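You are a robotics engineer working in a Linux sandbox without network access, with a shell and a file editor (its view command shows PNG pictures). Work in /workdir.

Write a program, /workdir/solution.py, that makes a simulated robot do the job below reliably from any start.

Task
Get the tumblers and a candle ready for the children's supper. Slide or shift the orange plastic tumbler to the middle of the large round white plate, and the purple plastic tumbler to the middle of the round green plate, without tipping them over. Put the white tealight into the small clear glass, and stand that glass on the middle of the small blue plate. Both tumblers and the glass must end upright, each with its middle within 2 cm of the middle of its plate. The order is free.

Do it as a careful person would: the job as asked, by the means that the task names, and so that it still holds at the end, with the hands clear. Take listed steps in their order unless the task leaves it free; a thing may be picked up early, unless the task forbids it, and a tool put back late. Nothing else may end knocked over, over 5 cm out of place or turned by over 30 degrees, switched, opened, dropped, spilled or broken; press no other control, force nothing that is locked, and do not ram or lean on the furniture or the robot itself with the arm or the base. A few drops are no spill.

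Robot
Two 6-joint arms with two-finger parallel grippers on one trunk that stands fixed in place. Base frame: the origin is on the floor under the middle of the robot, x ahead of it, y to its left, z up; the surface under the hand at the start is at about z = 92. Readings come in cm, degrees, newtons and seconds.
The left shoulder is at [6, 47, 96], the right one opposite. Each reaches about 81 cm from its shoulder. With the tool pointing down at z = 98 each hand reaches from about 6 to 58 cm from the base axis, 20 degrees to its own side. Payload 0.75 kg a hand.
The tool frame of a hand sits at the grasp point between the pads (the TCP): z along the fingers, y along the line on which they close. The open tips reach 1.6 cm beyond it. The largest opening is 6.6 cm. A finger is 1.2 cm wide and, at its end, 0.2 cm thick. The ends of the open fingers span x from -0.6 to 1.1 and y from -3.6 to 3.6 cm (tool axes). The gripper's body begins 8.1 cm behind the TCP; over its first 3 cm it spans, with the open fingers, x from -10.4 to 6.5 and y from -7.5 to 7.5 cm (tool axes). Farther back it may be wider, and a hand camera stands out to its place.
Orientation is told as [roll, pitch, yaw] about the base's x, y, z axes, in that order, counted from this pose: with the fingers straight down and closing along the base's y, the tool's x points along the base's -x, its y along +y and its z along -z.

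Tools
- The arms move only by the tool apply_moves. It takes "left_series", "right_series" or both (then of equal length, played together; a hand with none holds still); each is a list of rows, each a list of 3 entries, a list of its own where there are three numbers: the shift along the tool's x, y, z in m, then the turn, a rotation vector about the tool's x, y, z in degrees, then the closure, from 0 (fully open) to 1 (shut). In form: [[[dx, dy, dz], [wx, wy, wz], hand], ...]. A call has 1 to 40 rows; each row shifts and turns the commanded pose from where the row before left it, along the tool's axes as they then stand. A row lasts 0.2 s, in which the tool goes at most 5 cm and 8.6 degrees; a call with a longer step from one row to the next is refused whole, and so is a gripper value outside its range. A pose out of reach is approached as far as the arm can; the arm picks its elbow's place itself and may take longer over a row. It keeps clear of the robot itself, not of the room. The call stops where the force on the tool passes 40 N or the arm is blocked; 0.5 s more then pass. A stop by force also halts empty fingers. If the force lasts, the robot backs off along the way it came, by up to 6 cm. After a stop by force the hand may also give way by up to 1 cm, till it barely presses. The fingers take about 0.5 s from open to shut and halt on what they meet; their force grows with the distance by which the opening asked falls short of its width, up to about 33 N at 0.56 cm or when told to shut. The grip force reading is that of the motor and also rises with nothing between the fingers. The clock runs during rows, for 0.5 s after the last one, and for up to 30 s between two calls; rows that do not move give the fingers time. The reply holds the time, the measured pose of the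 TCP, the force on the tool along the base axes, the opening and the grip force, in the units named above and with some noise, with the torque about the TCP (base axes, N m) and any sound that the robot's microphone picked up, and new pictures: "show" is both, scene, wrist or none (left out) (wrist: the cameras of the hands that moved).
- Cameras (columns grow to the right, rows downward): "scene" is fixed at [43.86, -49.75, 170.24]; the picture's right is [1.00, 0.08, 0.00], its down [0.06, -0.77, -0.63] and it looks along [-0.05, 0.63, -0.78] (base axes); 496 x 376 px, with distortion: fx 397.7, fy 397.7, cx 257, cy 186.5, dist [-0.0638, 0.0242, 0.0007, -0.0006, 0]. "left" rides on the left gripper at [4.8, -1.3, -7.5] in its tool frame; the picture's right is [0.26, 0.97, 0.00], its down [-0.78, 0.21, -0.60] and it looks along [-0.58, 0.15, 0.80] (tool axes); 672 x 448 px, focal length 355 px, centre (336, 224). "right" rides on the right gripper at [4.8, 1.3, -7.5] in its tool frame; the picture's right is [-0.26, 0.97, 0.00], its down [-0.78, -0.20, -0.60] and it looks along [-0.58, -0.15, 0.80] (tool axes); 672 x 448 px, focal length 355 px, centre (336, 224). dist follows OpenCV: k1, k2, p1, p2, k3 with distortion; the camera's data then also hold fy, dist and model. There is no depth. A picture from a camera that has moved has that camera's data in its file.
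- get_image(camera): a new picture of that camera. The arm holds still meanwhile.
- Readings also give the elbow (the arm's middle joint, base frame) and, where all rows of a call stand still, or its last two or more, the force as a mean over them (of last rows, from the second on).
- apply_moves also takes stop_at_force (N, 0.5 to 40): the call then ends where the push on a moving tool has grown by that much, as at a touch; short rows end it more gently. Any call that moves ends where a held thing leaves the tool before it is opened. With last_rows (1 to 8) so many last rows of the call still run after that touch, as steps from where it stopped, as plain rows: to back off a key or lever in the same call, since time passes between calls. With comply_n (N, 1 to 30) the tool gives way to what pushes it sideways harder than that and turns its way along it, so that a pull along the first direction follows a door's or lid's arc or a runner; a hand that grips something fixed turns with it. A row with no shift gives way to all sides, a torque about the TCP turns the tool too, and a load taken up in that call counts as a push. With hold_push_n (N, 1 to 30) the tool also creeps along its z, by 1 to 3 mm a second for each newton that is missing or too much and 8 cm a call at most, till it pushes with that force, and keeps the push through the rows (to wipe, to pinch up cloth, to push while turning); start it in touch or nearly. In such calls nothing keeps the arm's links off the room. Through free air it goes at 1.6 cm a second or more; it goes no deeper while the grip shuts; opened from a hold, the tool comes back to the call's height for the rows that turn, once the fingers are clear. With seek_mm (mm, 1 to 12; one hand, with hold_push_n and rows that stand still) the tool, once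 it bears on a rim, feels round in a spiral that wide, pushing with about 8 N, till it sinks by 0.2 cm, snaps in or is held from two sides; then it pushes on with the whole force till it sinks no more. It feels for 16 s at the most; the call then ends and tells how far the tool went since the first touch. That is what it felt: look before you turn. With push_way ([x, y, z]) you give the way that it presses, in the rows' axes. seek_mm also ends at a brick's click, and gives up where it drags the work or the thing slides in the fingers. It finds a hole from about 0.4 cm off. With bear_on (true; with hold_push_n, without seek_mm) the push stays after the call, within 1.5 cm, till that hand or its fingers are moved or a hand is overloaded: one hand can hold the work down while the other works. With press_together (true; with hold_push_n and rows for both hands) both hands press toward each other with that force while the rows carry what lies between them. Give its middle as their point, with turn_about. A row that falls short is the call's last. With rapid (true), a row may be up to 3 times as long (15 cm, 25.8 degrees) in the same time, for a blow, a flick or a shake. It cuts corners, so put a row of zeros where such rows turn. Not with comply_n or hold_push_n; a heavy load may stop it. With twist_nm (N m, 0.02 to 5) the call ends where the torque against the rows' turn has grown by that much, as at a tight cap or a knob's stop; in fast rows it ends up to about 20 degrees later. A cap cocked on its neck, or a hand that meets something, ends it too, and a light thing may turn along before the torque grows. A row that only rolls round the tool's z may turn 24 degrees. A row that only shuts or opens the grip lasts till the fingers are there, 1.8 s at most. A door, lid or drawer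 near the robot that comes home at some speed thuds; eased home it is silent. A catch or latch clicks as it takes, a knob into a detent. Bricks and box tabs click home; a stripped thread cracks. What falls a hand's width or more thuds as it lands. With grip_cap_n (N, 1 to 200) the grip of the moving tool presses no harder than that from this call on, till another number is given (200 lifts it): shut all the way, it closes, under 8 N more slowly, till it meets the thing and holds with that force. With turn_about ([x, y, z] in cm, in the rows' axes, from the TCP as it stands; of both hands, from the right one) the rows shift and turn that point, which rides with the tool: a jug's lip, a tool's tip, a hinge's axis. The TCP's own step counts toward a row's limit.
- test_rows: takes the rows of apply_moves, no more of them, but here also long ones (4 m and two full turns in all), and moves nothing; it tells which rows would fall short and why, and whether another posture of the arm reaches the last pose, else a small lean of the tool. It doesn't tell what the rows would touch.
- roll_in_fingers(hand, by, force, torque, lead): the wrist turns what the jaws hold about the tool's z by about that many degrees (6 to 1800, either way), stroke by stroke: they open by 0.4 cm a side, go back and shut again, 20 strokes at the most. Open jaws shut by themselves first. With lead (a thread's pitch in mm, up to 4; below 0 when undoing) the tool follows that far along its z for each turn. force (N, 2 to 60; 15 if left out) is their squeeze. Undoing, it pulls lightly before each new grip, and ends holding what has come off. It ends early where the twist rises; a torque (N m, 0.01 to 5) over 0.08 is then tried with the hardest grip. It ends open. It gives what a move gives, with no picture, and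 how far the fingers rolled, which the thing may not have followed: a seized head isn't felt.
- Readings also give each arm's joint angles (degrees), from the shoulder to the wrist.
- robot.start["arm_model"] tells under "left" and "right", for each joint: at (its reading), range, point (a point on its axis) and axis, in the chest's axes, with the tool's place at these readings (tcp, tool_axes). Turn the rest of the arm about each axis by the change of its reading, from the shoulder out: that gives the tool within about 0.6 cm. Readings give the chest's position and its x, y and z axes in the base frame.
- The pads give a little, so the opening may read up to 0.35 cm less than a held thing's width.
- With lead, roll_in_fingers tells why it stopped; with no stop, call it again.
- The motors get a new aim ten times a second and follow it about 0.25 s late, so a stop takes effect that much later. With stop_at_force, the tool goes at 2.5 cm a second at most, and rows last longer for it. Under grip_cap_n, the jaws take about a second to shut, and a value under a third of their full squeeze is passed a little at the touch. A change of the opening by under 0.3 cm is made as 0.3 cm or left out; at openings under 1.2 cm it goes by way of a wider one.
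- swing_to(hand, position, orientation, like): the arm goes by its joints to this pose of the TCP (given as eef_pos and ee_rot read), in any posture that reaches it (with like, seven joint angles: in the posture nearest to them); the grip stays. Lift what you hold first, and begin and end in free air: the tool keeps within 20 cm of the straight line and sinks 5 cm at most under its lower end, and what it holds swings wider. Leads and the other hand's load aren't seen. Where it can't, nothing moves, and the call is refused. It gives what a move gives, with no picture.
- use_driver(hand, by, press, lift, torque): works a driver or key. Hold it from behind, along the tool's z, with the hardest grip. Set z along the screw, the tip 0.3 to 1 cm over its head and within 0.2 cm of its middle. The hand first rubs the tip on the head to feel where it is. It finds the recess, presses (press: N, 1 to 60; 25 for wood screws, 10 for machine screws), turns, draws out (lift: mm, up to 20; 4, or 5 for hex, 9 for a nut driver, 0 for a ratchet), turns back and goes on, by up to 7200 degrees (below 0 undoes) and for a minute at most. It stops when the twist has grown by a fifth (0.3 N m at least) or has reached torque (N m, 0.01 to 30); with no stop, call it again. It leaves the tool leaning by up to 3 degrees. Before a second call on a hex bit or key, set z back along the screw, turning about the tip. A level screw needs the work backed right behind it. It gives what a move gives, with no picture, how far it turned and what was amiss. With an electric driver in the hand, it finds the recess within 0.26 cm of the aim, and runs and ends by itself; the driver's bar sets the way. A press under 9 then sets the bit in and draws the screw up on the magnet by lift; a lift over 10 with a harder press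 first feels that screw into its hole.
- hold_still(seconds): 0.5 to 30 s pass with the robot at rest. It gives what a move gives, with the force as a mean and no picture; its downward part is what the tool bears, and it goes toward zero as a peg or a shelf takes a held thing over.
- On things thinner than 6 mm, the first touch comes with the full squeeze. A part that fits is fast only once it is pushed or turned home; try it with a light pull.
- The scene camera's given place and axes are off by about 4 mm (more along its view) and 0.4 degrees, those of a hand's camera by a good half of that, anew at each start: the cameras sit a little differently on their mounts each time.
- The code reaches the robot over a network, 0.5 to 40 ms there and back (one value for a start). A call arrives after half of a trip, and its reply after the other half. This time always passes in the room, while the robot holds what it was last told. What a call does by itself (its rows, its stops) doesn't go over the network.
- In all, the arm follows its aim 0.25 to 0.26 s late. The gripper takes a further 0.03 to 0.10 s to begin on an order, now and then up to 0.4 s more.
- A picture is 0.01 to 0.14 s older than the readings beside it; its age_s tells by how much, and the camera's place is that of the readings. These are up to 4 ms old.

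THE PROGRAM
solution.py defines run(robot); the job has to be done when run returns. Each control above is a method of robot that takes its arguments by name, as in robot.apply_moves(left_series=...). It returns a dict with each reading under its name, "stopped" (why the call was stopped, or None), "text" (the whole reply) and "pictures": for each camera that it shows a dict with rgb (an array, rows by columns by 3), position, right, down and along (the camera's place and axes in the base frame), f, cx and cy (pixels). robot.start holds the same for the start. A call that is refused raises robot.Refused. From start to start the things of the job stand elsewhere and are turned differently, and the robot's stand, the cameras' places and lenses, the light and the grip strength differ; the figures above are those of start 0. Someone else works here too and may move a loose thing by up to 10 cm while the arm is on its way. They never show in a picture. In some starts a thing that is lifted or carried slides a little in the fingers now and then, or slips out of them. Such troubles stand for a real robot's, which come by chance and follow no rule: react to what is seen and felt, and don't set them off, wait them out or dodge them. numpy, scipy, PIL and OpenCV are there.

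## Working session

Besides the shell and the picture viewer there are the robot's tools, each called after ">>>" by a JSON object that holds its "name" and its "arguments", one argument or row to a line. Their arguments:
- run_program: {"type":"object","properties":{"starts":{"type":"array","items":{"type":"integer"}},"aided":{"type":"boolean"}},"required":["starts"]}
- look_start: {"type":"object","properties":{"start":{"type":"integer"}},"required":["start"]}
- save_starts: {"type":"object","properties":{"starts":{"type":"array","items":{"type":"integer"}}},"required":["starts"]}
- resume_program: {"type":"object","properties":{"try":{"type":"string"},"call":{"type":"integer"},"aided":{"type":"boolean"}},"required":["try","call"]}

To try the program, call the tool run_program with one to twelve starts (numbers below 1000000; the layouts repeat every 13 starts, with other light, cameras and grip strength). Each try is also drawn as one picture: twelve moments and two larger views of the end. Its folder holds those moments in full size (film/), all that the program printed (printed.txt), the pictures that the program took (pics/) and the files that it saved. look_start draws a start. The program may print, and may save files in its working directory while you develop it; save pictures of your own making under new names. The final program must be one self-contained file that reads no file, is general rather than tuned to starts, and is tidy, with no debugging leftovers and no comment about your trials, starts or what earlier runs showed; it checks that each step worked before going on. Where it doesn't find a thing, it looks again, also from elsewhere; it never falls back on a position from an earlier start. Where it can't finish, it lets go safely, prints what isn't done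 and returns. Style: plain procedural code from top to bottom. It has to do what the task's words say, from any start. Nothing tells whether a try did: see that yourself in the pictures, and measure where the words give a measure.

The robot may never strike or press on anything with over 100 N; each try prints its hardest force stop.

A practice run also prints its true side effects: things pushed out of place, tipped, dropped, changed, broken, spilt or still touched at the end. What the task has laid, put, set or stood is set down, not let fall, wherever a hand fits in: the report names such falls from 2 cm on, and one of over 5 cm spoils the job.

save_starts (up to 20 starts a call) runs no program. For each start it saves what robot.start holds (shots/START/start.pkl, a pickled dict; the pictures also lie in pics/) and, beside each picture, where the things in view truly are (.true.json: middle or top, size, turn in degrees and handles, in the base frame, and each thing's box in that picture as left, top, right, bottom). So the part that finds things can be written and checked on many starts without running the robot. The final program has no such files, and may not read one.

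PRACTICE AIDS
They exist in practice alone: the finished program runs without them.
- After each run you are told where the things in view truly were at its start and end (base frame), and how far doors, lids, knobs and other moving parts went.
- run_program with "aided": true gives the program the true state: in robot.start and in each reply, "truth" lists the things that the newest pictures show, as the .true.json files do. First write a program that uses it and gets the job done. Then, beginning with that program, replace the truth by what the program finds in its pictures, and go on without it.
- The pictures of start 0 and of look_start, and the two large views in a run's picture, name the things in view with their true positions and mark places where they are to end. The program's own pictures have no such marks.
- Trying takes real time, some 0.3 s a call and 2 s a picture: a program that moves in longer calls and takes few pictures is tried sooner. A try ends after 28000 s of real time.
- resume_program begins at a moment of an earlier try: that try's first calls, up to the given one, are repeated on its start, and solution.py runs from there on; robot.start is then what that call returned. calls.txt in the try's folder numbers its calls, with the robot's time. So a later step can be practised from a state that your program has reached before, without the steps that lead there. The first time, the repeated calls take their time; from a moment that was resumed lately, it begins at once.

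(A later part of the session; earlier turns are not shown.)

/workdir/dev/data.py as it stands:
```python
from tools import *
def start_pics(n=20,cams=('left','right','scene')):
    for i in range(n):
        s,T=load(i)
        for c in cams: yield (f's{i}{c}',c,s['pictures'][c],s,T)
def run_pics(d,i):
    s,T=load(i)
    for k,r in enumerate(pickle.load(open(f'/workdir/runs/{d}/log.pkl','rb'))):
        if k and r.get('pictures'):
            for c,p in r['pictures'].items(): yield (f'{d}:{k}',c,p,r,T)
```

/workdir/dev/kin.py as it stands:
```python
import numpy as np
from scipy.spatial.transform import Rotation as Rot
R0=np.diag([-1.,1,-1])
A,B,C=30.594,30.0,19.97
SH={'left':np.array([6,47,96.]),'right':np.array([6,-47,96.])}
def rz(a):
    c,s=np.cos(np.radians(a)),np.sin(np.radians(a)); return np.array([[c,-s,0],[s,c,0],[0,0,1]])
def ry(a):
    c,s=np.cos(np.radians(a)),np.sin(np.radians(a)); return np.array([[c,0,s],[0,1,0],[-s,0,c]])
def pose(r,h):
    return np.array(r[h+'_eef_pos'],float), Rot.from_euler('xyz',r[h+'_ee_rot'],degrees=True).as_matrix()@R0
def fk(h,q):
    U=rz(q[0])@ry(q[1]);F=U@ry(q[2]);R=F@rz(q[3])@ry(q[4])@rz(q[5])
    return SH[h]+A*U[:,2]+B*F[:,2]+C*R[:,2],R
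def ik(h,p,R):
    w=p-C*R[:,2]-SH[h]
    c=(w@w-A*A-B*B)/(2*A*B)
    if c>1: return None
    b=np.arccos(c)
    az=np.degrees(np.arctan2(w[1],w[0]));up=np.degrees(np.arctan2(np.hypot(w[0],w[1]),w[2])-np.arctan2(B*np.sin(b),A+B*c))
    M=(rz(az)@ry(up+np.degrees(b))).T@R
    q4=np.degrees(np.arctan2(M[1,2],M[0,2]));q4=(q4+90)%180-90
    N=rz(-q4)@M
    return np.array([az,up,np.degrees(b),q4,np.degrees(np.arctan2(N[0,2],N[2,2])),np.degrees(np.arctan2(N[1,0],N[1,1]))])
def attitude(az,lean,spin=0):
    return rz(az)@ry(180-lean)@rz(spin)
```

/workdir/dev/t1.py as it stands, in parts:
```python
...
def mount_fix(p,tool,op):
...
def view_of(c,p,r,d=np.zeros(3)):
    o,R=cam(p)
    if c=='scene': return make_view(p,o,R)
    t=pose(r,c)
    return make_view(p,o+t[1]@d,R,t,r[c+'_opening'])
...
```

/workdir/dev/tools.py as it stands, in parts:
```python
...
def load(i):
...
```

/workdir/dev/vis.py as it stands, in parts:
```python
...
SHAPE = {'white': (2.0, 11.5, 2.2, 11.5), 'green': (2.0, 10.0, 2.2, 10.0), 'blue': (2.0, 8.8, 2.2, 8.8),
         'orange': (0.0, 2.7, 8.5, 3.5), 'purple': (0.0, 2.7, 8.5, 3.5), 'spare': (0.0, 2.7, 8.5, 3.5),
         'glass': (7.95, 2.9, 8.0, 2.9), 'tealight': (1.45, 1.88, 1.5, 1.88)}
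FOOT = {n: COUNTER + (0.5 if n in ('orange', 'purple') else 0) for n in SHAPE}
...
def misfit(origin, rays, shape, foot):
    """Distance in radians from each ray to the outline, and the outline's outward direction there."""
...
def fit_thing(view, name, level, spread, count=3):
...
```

View /workdir/dev/m.png

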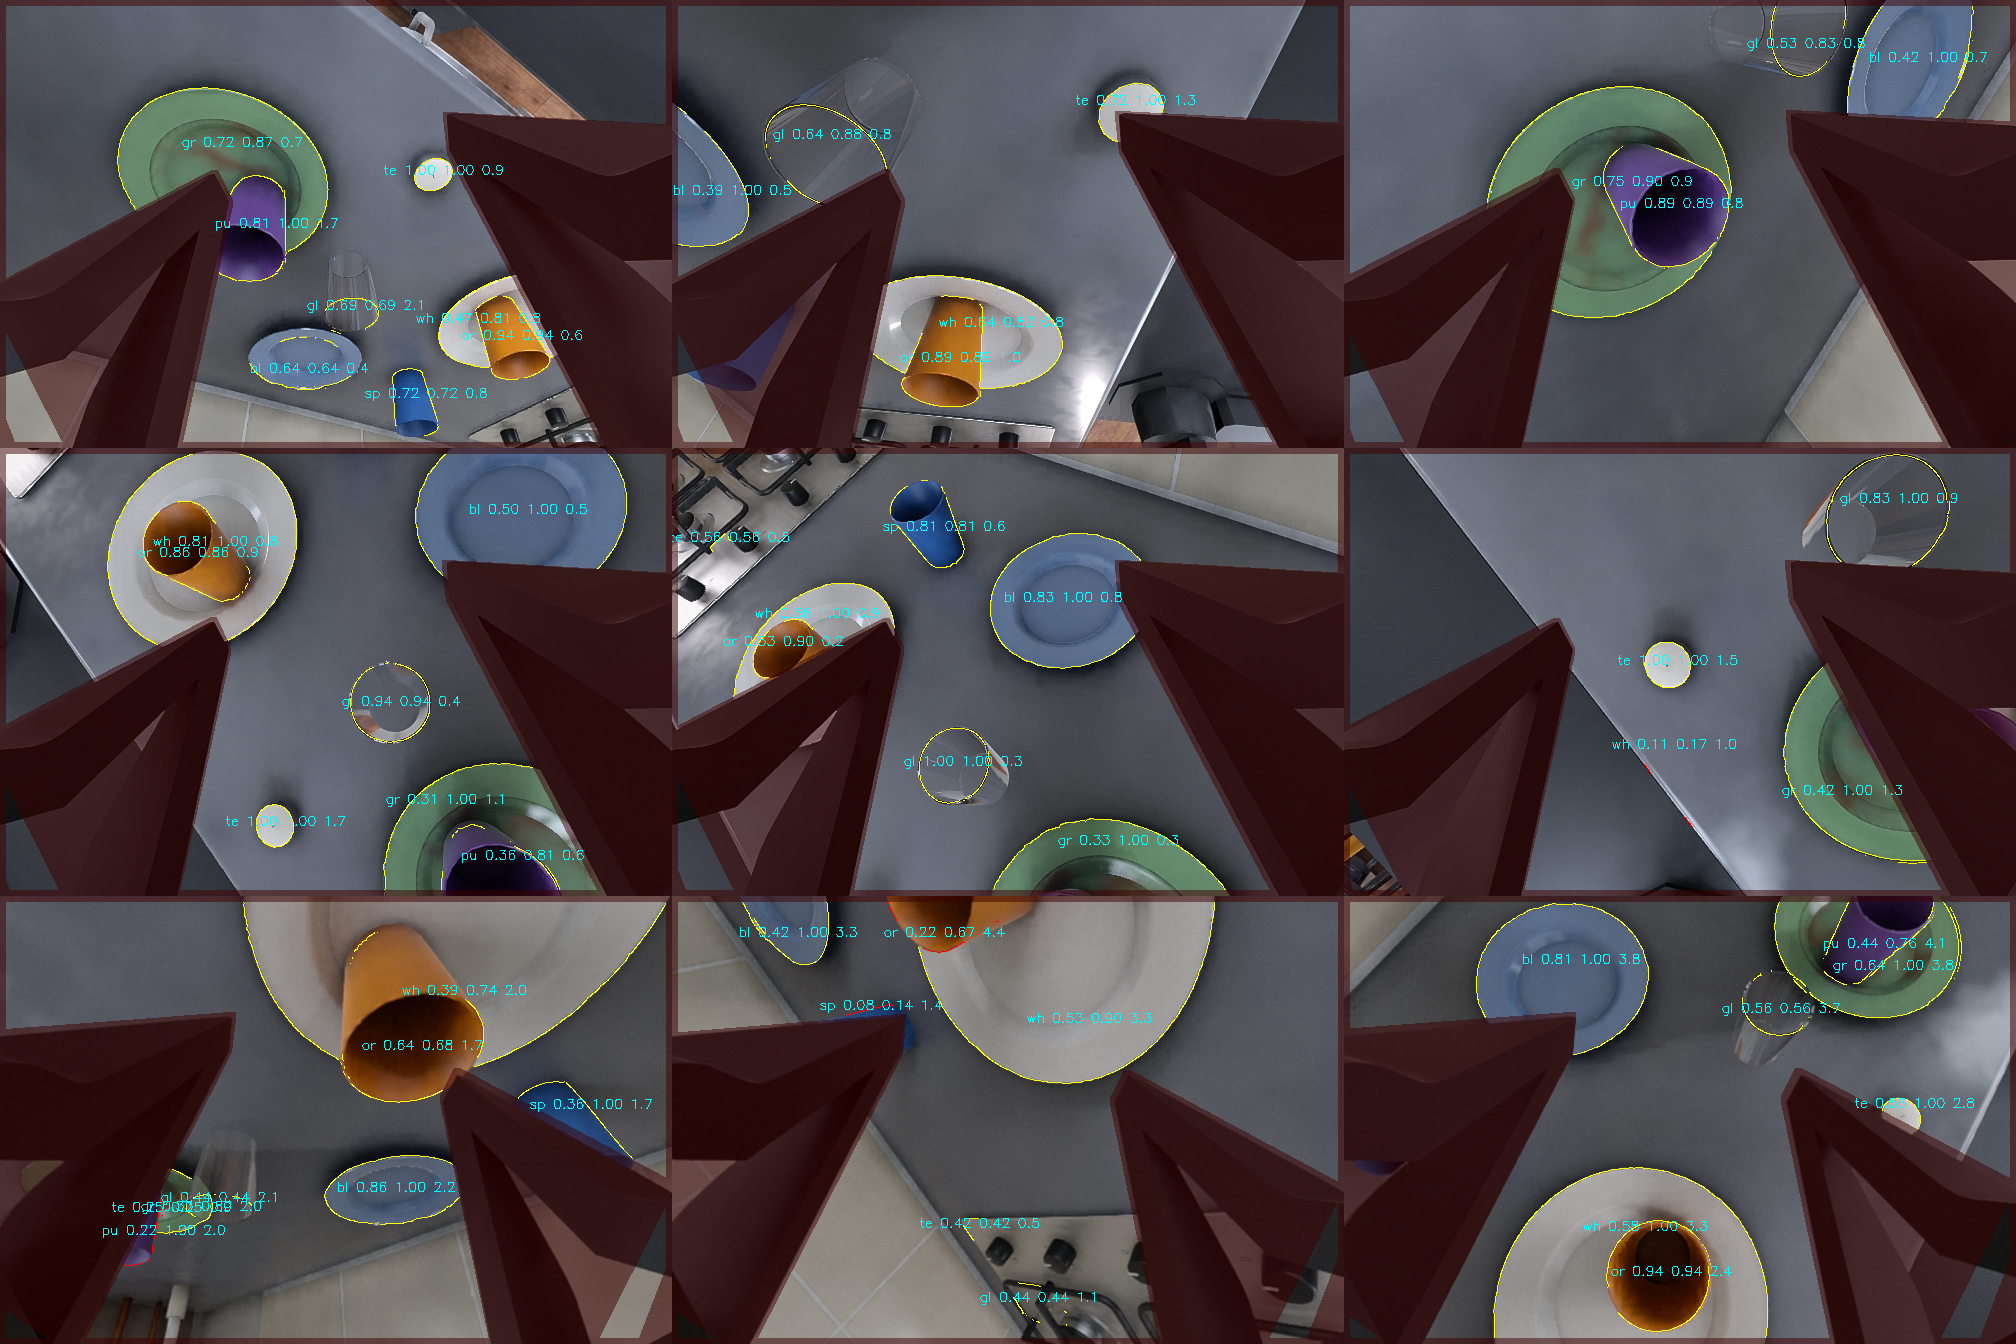

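```bash
cd /workdir/dev; cat > t2.py <<'EOF'
from t1 import *
import kin
def collect(d,i,st):
    s=load(st)[0] if st<20 else pickle.load(open(f'/workdir/runs/{d}/log.pkl','rb'))[0]
    D={h:mount_fix(s['pictures'][h],pose(s,h),6.6)[0] for h in('left','right')}
    out=[]
    for n,c,p,r,T in run_pics(d,i):
        v=view_of(c,p,r,D[c])
        F={k:fit_thing(v,k,FOOT[k],np.array([5,5,1])) for k in SHAPE}
        F={k:f for k,f in F.items() if f and f['share']>.33 and f['of_visible']>.75 and np.linalg.norm(f['xy']-T[k][:2])<6}
        out.append(dict(n=n,h=c,origin=v['origin'],axes=v['axes'],tool=v['tool'],F=F,T=T,run=d))
    return out
if __name__=='__main__':
    O=collect('003_start3',3,3)+collect('003_start16',3,16)
    pickle.dump(O,open('obs.pkl','wb'))
EOF
time python3 t2.py
cat > t3.py <<'EOF'
from t1 import *
import kin
O=[o for o in pickle.load(open('obs.pkl','rb')) if len(o['F'])>=2]
S={k:np.array(v) for k,v in SHAPE.items()}
def res(o,x,S,names=None):
    R=Rot.from_rotvec(x[:3],degrees=True).as_matrix();org=o['tool'][0]+R@(o['origin']-o['tool'][0])+x[3:]
    return np.concatenate([[0]]+[misfit(org,f['rays'][::3]@(R@o['axes']).T,S[k],np.r_[o['T'][k][:2],FOOT[k]])[0]*355 for k,f in o['F'].items() if names is None or k in names])
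for o in O: o['x']=np.r_[np.mean([f['change'][:2] for f in o['F'].values()],0),0,0,0,0]
for it in range(5):
    for o in O:
        s=least_squares(lambda x:res(o,x,S),o['x'],loss='soft_l1',f_scale=.5);o['x']=s.x;o['rms']=np.median(np.abs(s.fun))
        o['cov']=np.sqrt(np.diag(np.linalg.inv(s.jac.T@s.jac+1e-6*np.eye(6))))
    for k in S:
        def sh(y):
            a=S[k].copy()
            if k in('orange','purple','spare'): a[[1,2,3]]=y
            elif k in('glass','tealight'): a[:]=[y[1]-.05,y[2],y[1],y[2]]
            else: a[:]=[y[0],y[2],y[1],y[2]]
            return a
        y0=S[k][[1,2,3]] if k in('orange','purple','spare') else S[k][[0,2,3]]
        s=least_squares(lambda y:np.concatenate([res(o,o['x'],{k:sh(y)},[k]) for o in O]),y0,loss='soft_l1',f_scale=.5)
        S[k]=sh(s.x)
    print({k:v.round(2).tolist() for k,v in S.items()})
for o in O:
    q=kin.ik(o['h'],*o['tool']);x=o['x']
    if o['cov'][:3].max()<1: print(o['n'][4:],o['h'][0],q.round(0),'world',x,'tool',o['tool'][1].T@x[:3],round(o['rms'],2),len(o['F']))
pickle.dump(O,open('obs2.pkl','wb'))
EOF
time python3 t3.py | sed 's/  */ /g'
```

```text
{'white': [1.95, 11.49, 2.17, 11.49], 'green': [1.91, 9.97, 2.17, 9.97], 'blue': [1.98, 8.78, 2.19, 8.78], 'orange': [0.0, 2.55, 8.64, 3.47], 'purple': [0.0, 2.6, 8.56, 3.51], 'spare': [0.0, 2.63, 8.6, 3.49], 'glass': [7.97, 2.89, 8.02, 2.89], 'tealight': [1.52, 1.85, 1.57, 1.85]}
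{'white': [1.93, 11.48, 2.15, 11.48], 'green': [1.87, 9.96, 2.14, 9.96], 'blue': [1.97, 8.77, 2.17, 8.77], 'orange': [0.0, 2.54, 8.69, 3.46], 'purple': [0.0, 2.59, 8.61, 3.5], 'spare': [0.0, 2.61, 8.65, 3.49], 'glass': [8.0, 2.88, 8.05, 2.88], 'tealight': [1.57, 1.84, 1.62, 1.84]}
{'white': [1.92, 11.48, 2.13, 11.48], 'green': [1.85, 9.95, 2.11, 9.95], 'blue': [1.96, 8.76, 2.14, 8.76], 'orange': [0.0, 2.54, 8.71, 3.45], 'purple': [0.0, 2.6, 8.64, 3.49], 'spare': [0.0, 2.61, 8.67, 3.49], 'glass': [8.02, 2.88, 8.07, 2.88], 'tealight': [1.61, 1.83, 1.66, 1.83]}
{'white': [1.92, 11.48, 2.12, 11.48], 'green': [1.85, 9.95, 2.08, 9.95], 'blue': [1.95, 8.76, 2.12, 8.76], 'orange': [0.0, 2.54, 8.72, 3.45], 'purple': [0.0, 2.6, 8.66, 3.48], 'spare': [0.0, 2.61, 8.67, 3.49], 'glass': [8.04, 2.88, 8.09, 2.88], 'tealight': [1.63, 1.83, 1.68, 1.83]}
{'white': [1.93, 11.48, 2.11, 11.48], 'green': [1.85, 9.95, 2.06, 9.95], 'blue': [1.94, 8.76, 2.09, 8.76], 'orange': [0.0, 2.54, 8.73, 3.44], 'purple': [0.0, 2.6, 8.67, 3.48], 'spare': [0.0, 2.62, 8.67, 3.49], 'glass': [8.06, 2.88, 8.11, 2.88], 'tealight': [1.66, 1.83, 1.71, 1.83]}
start3:2 r [48. 8. 66. 0. 96. 0.] world [-1.33 1.78 0.74 0.16 -0.57 0.06] tool [-0.55 2.18 -0.65] 0.26 8
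start3:19 r [ 47. -7. 79. -0. 103. -0.] world [-1.32 1.71 0.71 0.07 -0.53 0.14] tool [-0.4 2.13 -0.68] 0.19 5
start3:20 r [ 46. -7. 79. 0. 103. 60.] world [-1.35 1.77 0.57 0.09 -0.41 0.09] tool [ 1.69 1.46 -0.53] 0.25 3
start3:21 r [57. 20. 49. -0. 96. 0.] world [-1.59 1.45 0.6 0.18 -0.65 0.08] tool [-0.48 2.13 -0.49] 0.17 4
start3:22 r [46. 20. 66. 0. 86. -0.] world [-1.25 1.74 0.56 0.17 -0.44 -0. ] tool [-0.46 2.11 -0.49] 0.21 3
start3:23 r [ 46. 20. 66. 0. 85. -60.] world [-1.03 1.62 0.62 0.11 -0.59 0.04] tool [-1.89 0.47 -0.55] 0.2 5
start3:24 r [57. 20. 64. -0. 86. -0.] world [-1.48 1.62 0.61 0.27 -0.65 0.07] tool [-0.65 2.12 -0.51] 0.18 3
start3:26 r [42. -4. 89. 0. 66. -0.] world [-1.36 1.73 0.58 0.17 -0.44 -0.23] tool [-0.41 2.2 -0.43] 0.26 3
start3:27 r [42. -4. 89. 0. 66. 89.] world [-1.24 1.63 0.81 0.11 -0.45 -0.2 ] tool [ 2.04 0.55 -0.62] 0.28 4
start3:28 r [ 33. 4. 81. 7. 66. 125.] world [-1.09 2.09 0.77 0.16 -0.27 -0.08] tool [ 2.25 -1.02 -0.29] 0.38 3
start3:29 r [ 30. 8. 77. 11. 68. 159.] world [-0.67 2.43 1.02 0.26 -0.35 0.01] tool [ 1.75 -2.08 -0.15] 0.39 3
start3:30 r [ 38. 21. 65. 12. 61. 158.] world [-0.67 1.65 1.05 0.13 -0.44 -0.13] tool [ 1.43 -1.47 -0.29] 0.31 4
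start3:31 r [ 36. 18. 60. 19. 58. 156.] world [-0.84 1.41 1.19 0.14 -0.37 -0.28] tool [ 1.35 -1.48 -0.25] 0.32 6
start3:32 r [ 32. 35. 43. 19. 57. 156.] world [-0.69 1.39 1.21 0.17 -0.34 -0.2 ] tool [ 1.36 -1.4 -0.27] 0.29 5
start3:33 r [ 29. 47. 34. 22. 49. 154.] world [-1.56 1.9 0.97 0.23 0.04 -0.03] tool [ 1.01 -2.43 -0.2 ] 0.29 2
start3:34 r [ 29. 45. 44. 31. 46. 141.] world [-1.49 2.51 1.44 0.36 0.07 0.13] tool [ 1.83 -2.69 0.15] 0.32 2
start3:35 r [ 23. 10. 77. 37. 38. 139.] world [-0.25 1.08 1.52 0.13 -0.09 -0.29] tool [ 1.63 -0.94 -0.12] 0.28 6
start3:36 r [ 20. 3. 70. 23. 59. 153.] world [-0.69 1.49 1.23 0.11 -0.09 -0.16] tool [ 1.3 -1.57 -0.27] 0.26 8
start3:37 r [ 45. 34. 37. 20. 58. 157.] world [-1.28 1.3 1.12 0.32 -0.35 -0.17] tool [ 1.28 -1.71 -0.12] 0.21 3
start3:38 r [ 22. 5. 83. 9. 69. 159.] world [-0.39 2.19 0.77 0.12 -0.19 0.11] tool [ 1.37 -1.9 -0.19] 0.43 3
start3:39 r [ 48. 17. 63. 8. 76. 161.] world [-1.53 1.67 0.69 0.22 -0.44 -0.09] tool [ 1.14 -2.06 -0.23] 0.21 3
start3:41 l [-54. 6. 66. 1. 103. -1.] world [-0.35 -5.71 -8.12 -0.04 -1.13 0.23] tool [-3.7 -3.79 8.4 ] 0.21 2
start3:42 l [-54. 6. 65. 1. 104. -60.] world [-0.44 -5.78 -8.28 0.06 -1.14 0.24] tool [ 1.47 -5.17 8.56] 0.14 2
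start3:43 l [-59. 25. 43. 1. 98. -0.] world [ 0.06 -6.17 -7.45 -0.16 -1.41 0.43] tool [-3.3 -3.27 8.48] 0.28 4
start3:45 l [-50. 26. 57. 1. 88. 59.] world [ 1.89 -5.25 -9.76 0.67 -0.92 1. ] tool [-3.59 2. 10.46] 0.31 2
start3:46 l [-63. 37. 40. 1. 88. 0.] world [-0.6 -6.29 -8.25 -0.4 -1.42 0.27] tool [-3.16 -3.51 9.26] 0.23 3
start3:47 l [-42. -3. 89. 1. 65. -1.] world [ 2.78 -8.84 -7.52 -0.73 -0.98 0.32] tool [-3.39 -4.81 10.39] 0.27 2
start3:49 l [ -41. 13. 70. -6. 67. -127.] world [ 3.08 -8.99 -7.16 -0.32 -0.98 0.8 ] tool [ 5.25 -0.53 10.66] 0.27 3
start3:50 l [ -41. 21. 60. -9. 70. -160.] world [ 2.94 -9.02 -6.81 -0.28 -1. 0.68] tool [ 4.68 2.12 10.49] 0.23 4
start3:51 l [ -43. 33. 48. -11. 67. -160.] world [ 2.94 -9.49 -6.35 -0.42 -1.16 0.6 ] tool [ 4.58 1.91 10.7 ] 0.28 3
start3:52 l [ -42. 31. 43. -17. 63. -158.] world [ 3.28 -10.64 -4.29 -0.61 -1.03 0.77] tool [ 4.36 2.01 10.92] 0.29 6
start3:53 l [ -33. 35. 41. -17. 57. -157.] world [ 5.55 -10.16 -4.24 -0.67 -0.98 0.87] tool [ 4.29 1.87 11.41] 0.24 4
start3:55 l [ -24. 10. 77. -35. 37. -140.] world [ 7.49 -10.02 -2.2 -0.72 -0.64 0.79] tool [ 3.66 1.34 12.09] 0.26 4
start3:56 l [ -33. 12. 57. -20. 59. -156.] world [ 5.23 -10.44 -2.91 -0.57 -0.79 0.95] tool [ 4.29 1.94 11.07] 0.24 7
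start3:57 l [ -52. 45. 28. -20. 56. -156.] world [ 1.35 -10.77 -3.23 -0.71 -1.06 0.54] tool [ 3.7 2.1 10.49] 0.2 3
start16:2 r [49. 8. 66. -0. 97. 0.] world [-1.13 1.75 0.7 0.21 -0.58 0.01] tool [-0.66 2.01 -0.61] 0.25 7
start16:19 r [ 47. -7. 79. 0. 103. -0.] world [-0.96 1.6 0.69 0.18 -0.51 0.03] tool [-0.56 1.79 -0.64] 0.19 5
start16:20 r [ 47. -7. 79. 0. 103. 60.] world [-1.45 1.65 0.54 0.2 -0.39 0.02] tool [ 1.76 1.32 -0.52] 0.26 3
start16:21 r [57. 20. 49. -0. 96. 0.] world [-1.32 1.44 0.55 0.27 -0.57 -0.02] tool [-0.61 1.89 -0.41] 0.19 5
start16:22 r [46. 20. 66. 0. 85. -0.] world [-0.08 -2.88 -5.02 -1.76 2.34 -3.09] tool [ 2.88 -1.95 4.63] 0.96 2
start16:23 r [ 46. 20. 66. 0. 85. -60.] world [-0.69 1.71 0.58 0.14 -0.52 -0.09] tool [-1.87 0.14 -0.45] 0.23 5
start16:24 r [57. 20. 64. -0. 86. -0.] world [-1.27 1.61 0.55 0.32 -0.61 0.07] tool [-0.76 1.94 -0.43] 0.17 4
start16:25 r [ 55. 14. 74. 0. 103. 0.] world [-1.03 2.2 0.68 0.44 -0.59 0.25] tool [-1.07 2.1 -0.88] 0.18 3
start16:26 r [42. -4. 89. 0. 66. -0.] world [-1.12 1.5 0.55 0.27 -0.37 -0.35] tool [-0.41 1.87 -0.4 ] 0.29 3
start16:27 r [42. -4. 89. 0. 66. 90.] world [-1.42 1.38 0.56 0.17 -0.44 -0.34] tool [ 1.98 0.15 -0.55] 0.31 4
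start16:28 r [ 33. 4. 80. 7. 66. 125.] world [-1.35 2.14 0.63 0.21 -0.24 -0.2 ] tool [ 2.24 -1.32 -0.24] 0.35 3
start16:29 r [ 30. 8. 77. 11. 67. 159.] world [-1.25 1.74 0.53 -0.03 -0.17 -0.12] tool [ 0.73 -2.08 -0.18] 0.34 3
start16:30 r [ 37. 22. 64. 12. 62. 158.] world [-0.8 1.87 1.05 0.14 -0.38 -0.34] tool [ 1.52 -1.7 -0.23] 0.3 4
start16:31 r [ 36. 18. 59. 19. 58. 156.] world [-1.03 1.59 1.28 0.13 -0.25 -0.36] tool [ 1.44 -1.75 -0.27] 0.28 6
start16:32 r [ 32. 34. 43. 19. 56. 156.] world [-0.98 1.63 1.16 0.2 -0.25 -0.33] tool [ 1.32 -1.78 -0.22] 0.32 5
start16:33 r [ 30. 46. 36. 22. 48. 153.] world [-1.78 1.95 0.87 0.18 0.12 -0.18] tool [ 0.88 -2.63 -0.23] 0.29 2
start16:34 r [ 29. 45. 45. 31. 45. 141.] world [-1.82 2.76 1.37 0.47 0.18 -0.01] tool [ 1.77 -3.1 0.19] 0.41 2
start16:35 r [ 24. 10. 77. 37. 37. 139.] world [-0.51 1.32 1.44 0.16 0.03 -0.34] tool [ 1.55 -1.29 -0.08] 0.3 6
start16:36 r [ 21. 3. 70. 23. 58. 154.] world [-0.85 1.71 1.15 0.14 -0.04 -0.32] tool [ 1.25 -1.84 -0.18] 0.28 8
start16:37 r [ 45. 34. 37. 20. 58. 157.] world [-1.7 1.41 1. 0.31 -0.19 -0.26] tool [ 1.15 -2.14 -0.12] 0.2 3
start16:38 r [ 22. 5. 83. 9. 69. 159.] world [-0.72 2.49 0.69 0.11 -0.15 -0.04] tool [ 1.3 -2.34 -0.13] 0.34 3
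start16:39 r [ 48. 17. 64. 8. 76. 161.] world [-1.75 1.62 0.63 0.16 -0.41 -0.24] tool [ 0.99 -2.24 -0.23] 0.19 3
start16:41 l [-54. 6. 65. 1. 104. -0.] world [-0.3 -5.8 -8.87 0.04 -0.93 0.28] tool [-3.72 -3.82 9.16] 0.16 2
start16:42 l [-54. 6. 65. 1. 104. -60.] world [-0.3 -5.97 -8.67 0.02 -1.09 0.3 ] tool [ 1.41 -5.33 8.97] 0.13 2
start16:43 l [-59. 25. 42. 1. 98. -0.] world [ 0.14 -6.16 -7.8 -0.07 -1.34 0.45] tool [-3.25 -3.24 8.82] 0.28 4
start16:45 l [-50. 26. 57. 1. 88. 59.] world [ 1.74 -5.39 -9.68 0.57 -1.05 0.92] tool [-3.78 1.94 10.38] 0.34 2
start16:46 l [-63. 37. 40. 1. 89. 0.] world [-0.6 -6.34 -8.67 -0.31 -1.33 0.35] tool [-3.09 -3.5 9.69] 0.27 3
start16:47 l [-42. -3. 89. 1. 66. -0.] world [ 2.83 -8.99 -7.85 -0.68 -0.87 0.32] tool [-3.39 -4.84 10.75] 0.24 2
start16:49 l [ -41. 13. 70. -6. 68. -126.] world [ 3.26 -9.12 -7.36 -0.39 -1.06 0.83] tool [ 5.27 -0.68 10.94] 0.24 3
start16:50 l [ -41. 21. 60. -9. 71. -161.] world [ 3.29 -9.2 -7.12 -0.3 -1.1 0.73] tool [ 4.85 1.93 10.91] 0.23 4
start16:51 l [ -44. 33. 48. -11. 67. -160.] world [ 3.37 -9.58 -6.55 -0.49 -1.23 0.69] tool [ 4.68 1.62 11.02] 0.28 3
start16:52 l [ -42. 31. 42. -16. 63. -159.] world [ 3.57 -10.78 -4.55 -0.67 -1.11 0.82] tool [ 4.37 1.83 11.28] 0.29 6
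start16:53 l [ -32. 35. 42. -18. 57. -157.] world [ 5.88 -10.23 -4.35 -0.67 -1.07 0.98] tool [ 4.27 1.67 11.72] 0.2 3
start16:55 l [ -24. 10. 76. -35. 37. -140.] world [ 7.79 -10.19 -2.42 -0.78 -0.72 0.82] tool [ 3.59 1.28 12.49] 0.26 4
start16:56 l [ -33. 13. 56. -20. 59. -157.] world [ 5.42 -10.53 -3.14 -0.56 -0.88 0.96] tool [ 4.21 1.84 11.36] 0.24 7
start16:57 l [ -52. 44. 31. -20. 55. -156.] world [ 1.58 -11.07 -3.58 -0.78 -1.08 0.61] tool [ 3.62 1.97 10.99] 0.23 3
real	0m41.549s
user	0m41.505s
sys	0m0.188s

real	0m8.369s
user	0m8.529s
sys	0m0.032s
```

```bash
cd /workdir/dev; cat > t4.py <<'EOF'
from t1 import *
import kin
from kin import rz,ry,A,B,C,SH
O=[o for o in pickle.load(open('obs2.pkl','rb')) if o['rms']<.5]
S={'white': [1.95, 11.5, 2.2, 11.5], 'green': [1.9, 10, 2.2, 10], 'blue': [2, 8.8, 2.2, 8.8], 'orange': [0.0, 2.58, 8.55, 3.49], 'purple': [0.0, 2.6, 8.55, 3.5], 'spare': [0.0, 2.6, 8.55, 3.5], 'glass': [7.95, 2.9, 8.0, 2.9], 'tealight': [1.45, 1.86, 1.5, 1.86]}
def torque(q):
    U=rz(q[0])@ry(q[1]);F=U@ry(q[2]);W=F@rz(q[3]);R=W@ry(q[4])
    g=np.array([0,0,-1.]);u,f,t=U[:,2],F[:,2],R[:,2]
    m3=np.cross(t*.85*8,g);m2=m3+np.cross(f*(.85*30+.8*17),g);m1=m2+np.cross(u*(1.65*30.6+.8*20),g)
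    return np.array([0,m1@U[:,1]/100,m2@U[:,1]/45,m3@F[:,2]/7,m3@W[:,1]/7,0])
def true(o,x,mode):
    q=o['q'];dq=x[:6].copy()
    if mode>=1: dq+=x[6:12]*torque(q)
    if mode>=3: dq+=x[18:24]*np.tanh(torque(q)*10)
    p,R=kin.fk(o['h'],q+dq)
    if mode>=2: p=p+x[12:15];R=R@Rot.from_rotvec(x[15:18],degrees=True).as_matrix()
    return p,R
def res(o,x,mode):
    p,R=true(o,x,mode);D=R@o['tool'][1].T;org=p+D@(o['origin']-o['tool'][0])
    return np.concatenate([misfit(org,f['rays'][::8]@(D@o['axes']).T,S[k],np.r_[o['T'][k][:2],FOOT[k]])[0]*355 for k,f in o['F'].items()])
for o in O: o['q']=kin.ik(o['h'],*o['tool'])
for run in('003_start3','003_start16'):
  for h in SH:
    oo=[o for o in O if o['run']==run and o['h']==h];x=np.zeros(24)
    for mode in(0,1,2,3):
        s=least_squares(lambda x:np.r_[np.concatenate([res(o,x,mode) for o in oo]),x*np.r_[[.1]*6,[2]*6,[5]*3,[5]*3,[5]*6]],x,loss='soft_l1',f_scale=1);x=s.x
        print(run,h,mode,x[:6*mode+6],'med',np.median(np.abs(s.fun)).round(2),'p90',np.percentile(np.abs(s.fun),90).round(2),flush=True)
EOF
time python3 t4.py | sed 's/  */ /g'
```

```text
003_start3 left 0 [-1.82 -1.21 1.91 3.32 -4.57 7.95] med 1.8 p90 4.11
003_start3 left 1 [-2.42 -2.93 5.99 3.51 -4.84 6.64 -0. 1.98 -4.22 5.45 0.31 0. ] med 0.96 p90 2.78
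003_start3 left 2 [-1. 0.27 0.01 4.12 -3.69 8.25 -0. 0.33 -0.64 -0.57 0.26 0. -1.62 -0.46 0.26 0.41 0.27 0. ] med 0.53 p90 1.4
003_start3 left 3 [-0.97 0.42 -0.65 4.08 -3.62 8.29 0. 0.19 -0.29 -0.07 -0.04 -0. -1.6 -0.45 0.13 0.48 0.19 0. 0. -0. -0. -0.2 0.39 0. ] med 0.51 p90 1.36
003_start3 right 0 [-0.6 1. -1.83 0.48 2.91 -0.71] med 1.04 p90 2.88
003_start3 right 1 [-0.68 1.66 -3.38 0.35 3.17 -1.06 0. -1. 1.71 -1.78 -0.62 0. ] med 0.74 p90 1.93
003_start3 right 2 [-0.15 0.42 -0.22 0.55 2.19 -0.66 -0. -0.3 -0.09 -0.11 -0.02 0. 0.58 -0.17 0.28 0.02 0.11 -0. ] med 0.6 p90 1.72
003_start3 right 3 [-0.15 0.45 -0.33 0.55 2.22 -0.67 0. -0.32 -0.02 -0.01 -0.04 0. 0.58 -0.17 0.27 0.01 0.11 -0. -0. -0.01 -0. -0.05 0.01 0. ] med 0.6 p90 1.72
003_start16 left 0 [-1.93 -1.18 1.76 3.49 -4.42 8.1 ] med 1.7 p90 4.31
003_start16 left 1 [-2.52 -2.68 4.55 3.59 -4.35 6.73 0. 1.89 -3.18 6.02 0.14 0. ] med 0.93 p90 2.63
003_start16 left 2 [-1.16 0.32 -0.02 4.22 -3.79 8.27 -0. 0.32 -0.54 0.14 0.49 0. -1.56 -0.43 0.45 0.34 0.4 0. ] med 0.56 p90 1.46
003_start16 left 3 [-1.12 0.47 -0.82 4.17 -3.66 8.34 0. 0.18 -0.1 0.73 0.17 0. -1.54 -0.42 0.27 0.43 0.3 0. -0. -0. -0. -0.25 0.38 0. ] med 0.53 p90 1.41
003_start16 right 0 [-0.44 0.92 -1.62 0.27 2.72 -0.61] med 0.95 p90 2.41
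003_start16 right 1 [-0.58 1.43 -2.54 0.22 2.7 -0.98 0. -0.75 1.06 -1.66 -0.09 0. ] med 0.73 p90 2.1
003_start16 right 2 [-0.22 0.49 0.09 0.51 2.23 -0.69 -0. -0.32 -0.49 -0.64 -0.16 0. 0.56 -0.08 0.15 0.04 -0.29 -0. ] med 0.62 p90 1.69
003_start16 right 3 [-0.22 0.51 -0.14 0.52 2.27 -0.68 0. -0.35 -0.33 -0.37 -0.27 0. 0.56 -0.1 0.11 0.02 -0.31 -0. -0. 0.01 -0. -0.1 0.08 0. ] med 0.62 p90 1.67
real	0m21.873s
user	0m32.835s
sys	0m0.120s
```

```bash
cd /workdir/dev; cat > t5.py <<'EOF'
from t1 import *
import kin
from kin import rz,ry,SH
D=[]
for d in('003_start3','003_start16'):
    L=pickle.load(open(f'../runs/{d}/log.pkl','rb'))
    for r in L[1:]:
        h=r['hand'];j=r[h+'_joint angles'];s=1 if h=='right' else -1
        D.append((h,np.array([s*j[0],j[1]+11.31,j[3]-11.31,j[4]*s,j[5],j[6]*s]),pose(r,h),r['cmd'][h],r))
print(D[-1][1],kin.ik(D[-1][0],*D[-1][2]),D[35][1],kin.ik(D[35][0],*D[35][2]))
def f(x):
    out=[]
    for h,q,(p,R),_,r in D:
        U=rz(q[0])@ry(q[1]);F=U@ry(q[2]);W=F@rz(q[3])@ry(q[4])@rz(q[5])
        out.append(np.r_[SH[h]+x[6:9]+x[0]*U[:,2]+x[1]*F[:,2]+W@x[2:5]-p,Rot.from_matrix(W.T@R).as_rotvec(degrees=True)*.1])
    return np.array(out)
s=least_squares(lambda x:f(x).ravel(),[30.59,30,0,0,20,0,0,0,0]);print(s.x.round(3).tolist(),f(s.x).std(0).round(3).tolist())
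print([ (r['chest position'],r['chest axes'][0]) for *_,r in D[::20]])
for h in SH:
  print(h,[np.round(r[h+'_mean force'],0).tolist() for hh,*_,r in D[:5] if hh==h and h+'_mean force' in r])
EOF
python3 t5.py
```

```text
[ -51.8    43.91   30.69  -19.5    54.8  -156.2 ] [ -51.83   43.83   30.8   -19.53   54.86 -156.24] [ 20.4    2.81  69.49  23.4   58.7  153.3 ] [ 20.47   2.7   69.67  23.29  58.68 153.42]
[30.583, 29.956, -0.01, -0.004, 19.994, -47.284, -0.005, 0.006, 0.041] [0.025, 0.021, 0.031, 0.005, 0.005, 0.006]
[([0.02, -0.0, 96.01], [1.0, 0.0, 0.0]), ([0.02, -0.0, 96.01], [1.0, 0.0, 0.0]), ([0.02, -0.0, 96.01], [1.0, 0.0, 0.0]), ([0.01, 0.02, 96.0], [1.0, 0.0, 0.0]), ([0.01, 0.02, 96.0], [1.0, 0.0, 0.0]), ([0.01, 0.02, 96.0], [1.0, 0.0, 0.0])]
left []
right [[10.0, 13.0, 12.0]]
```

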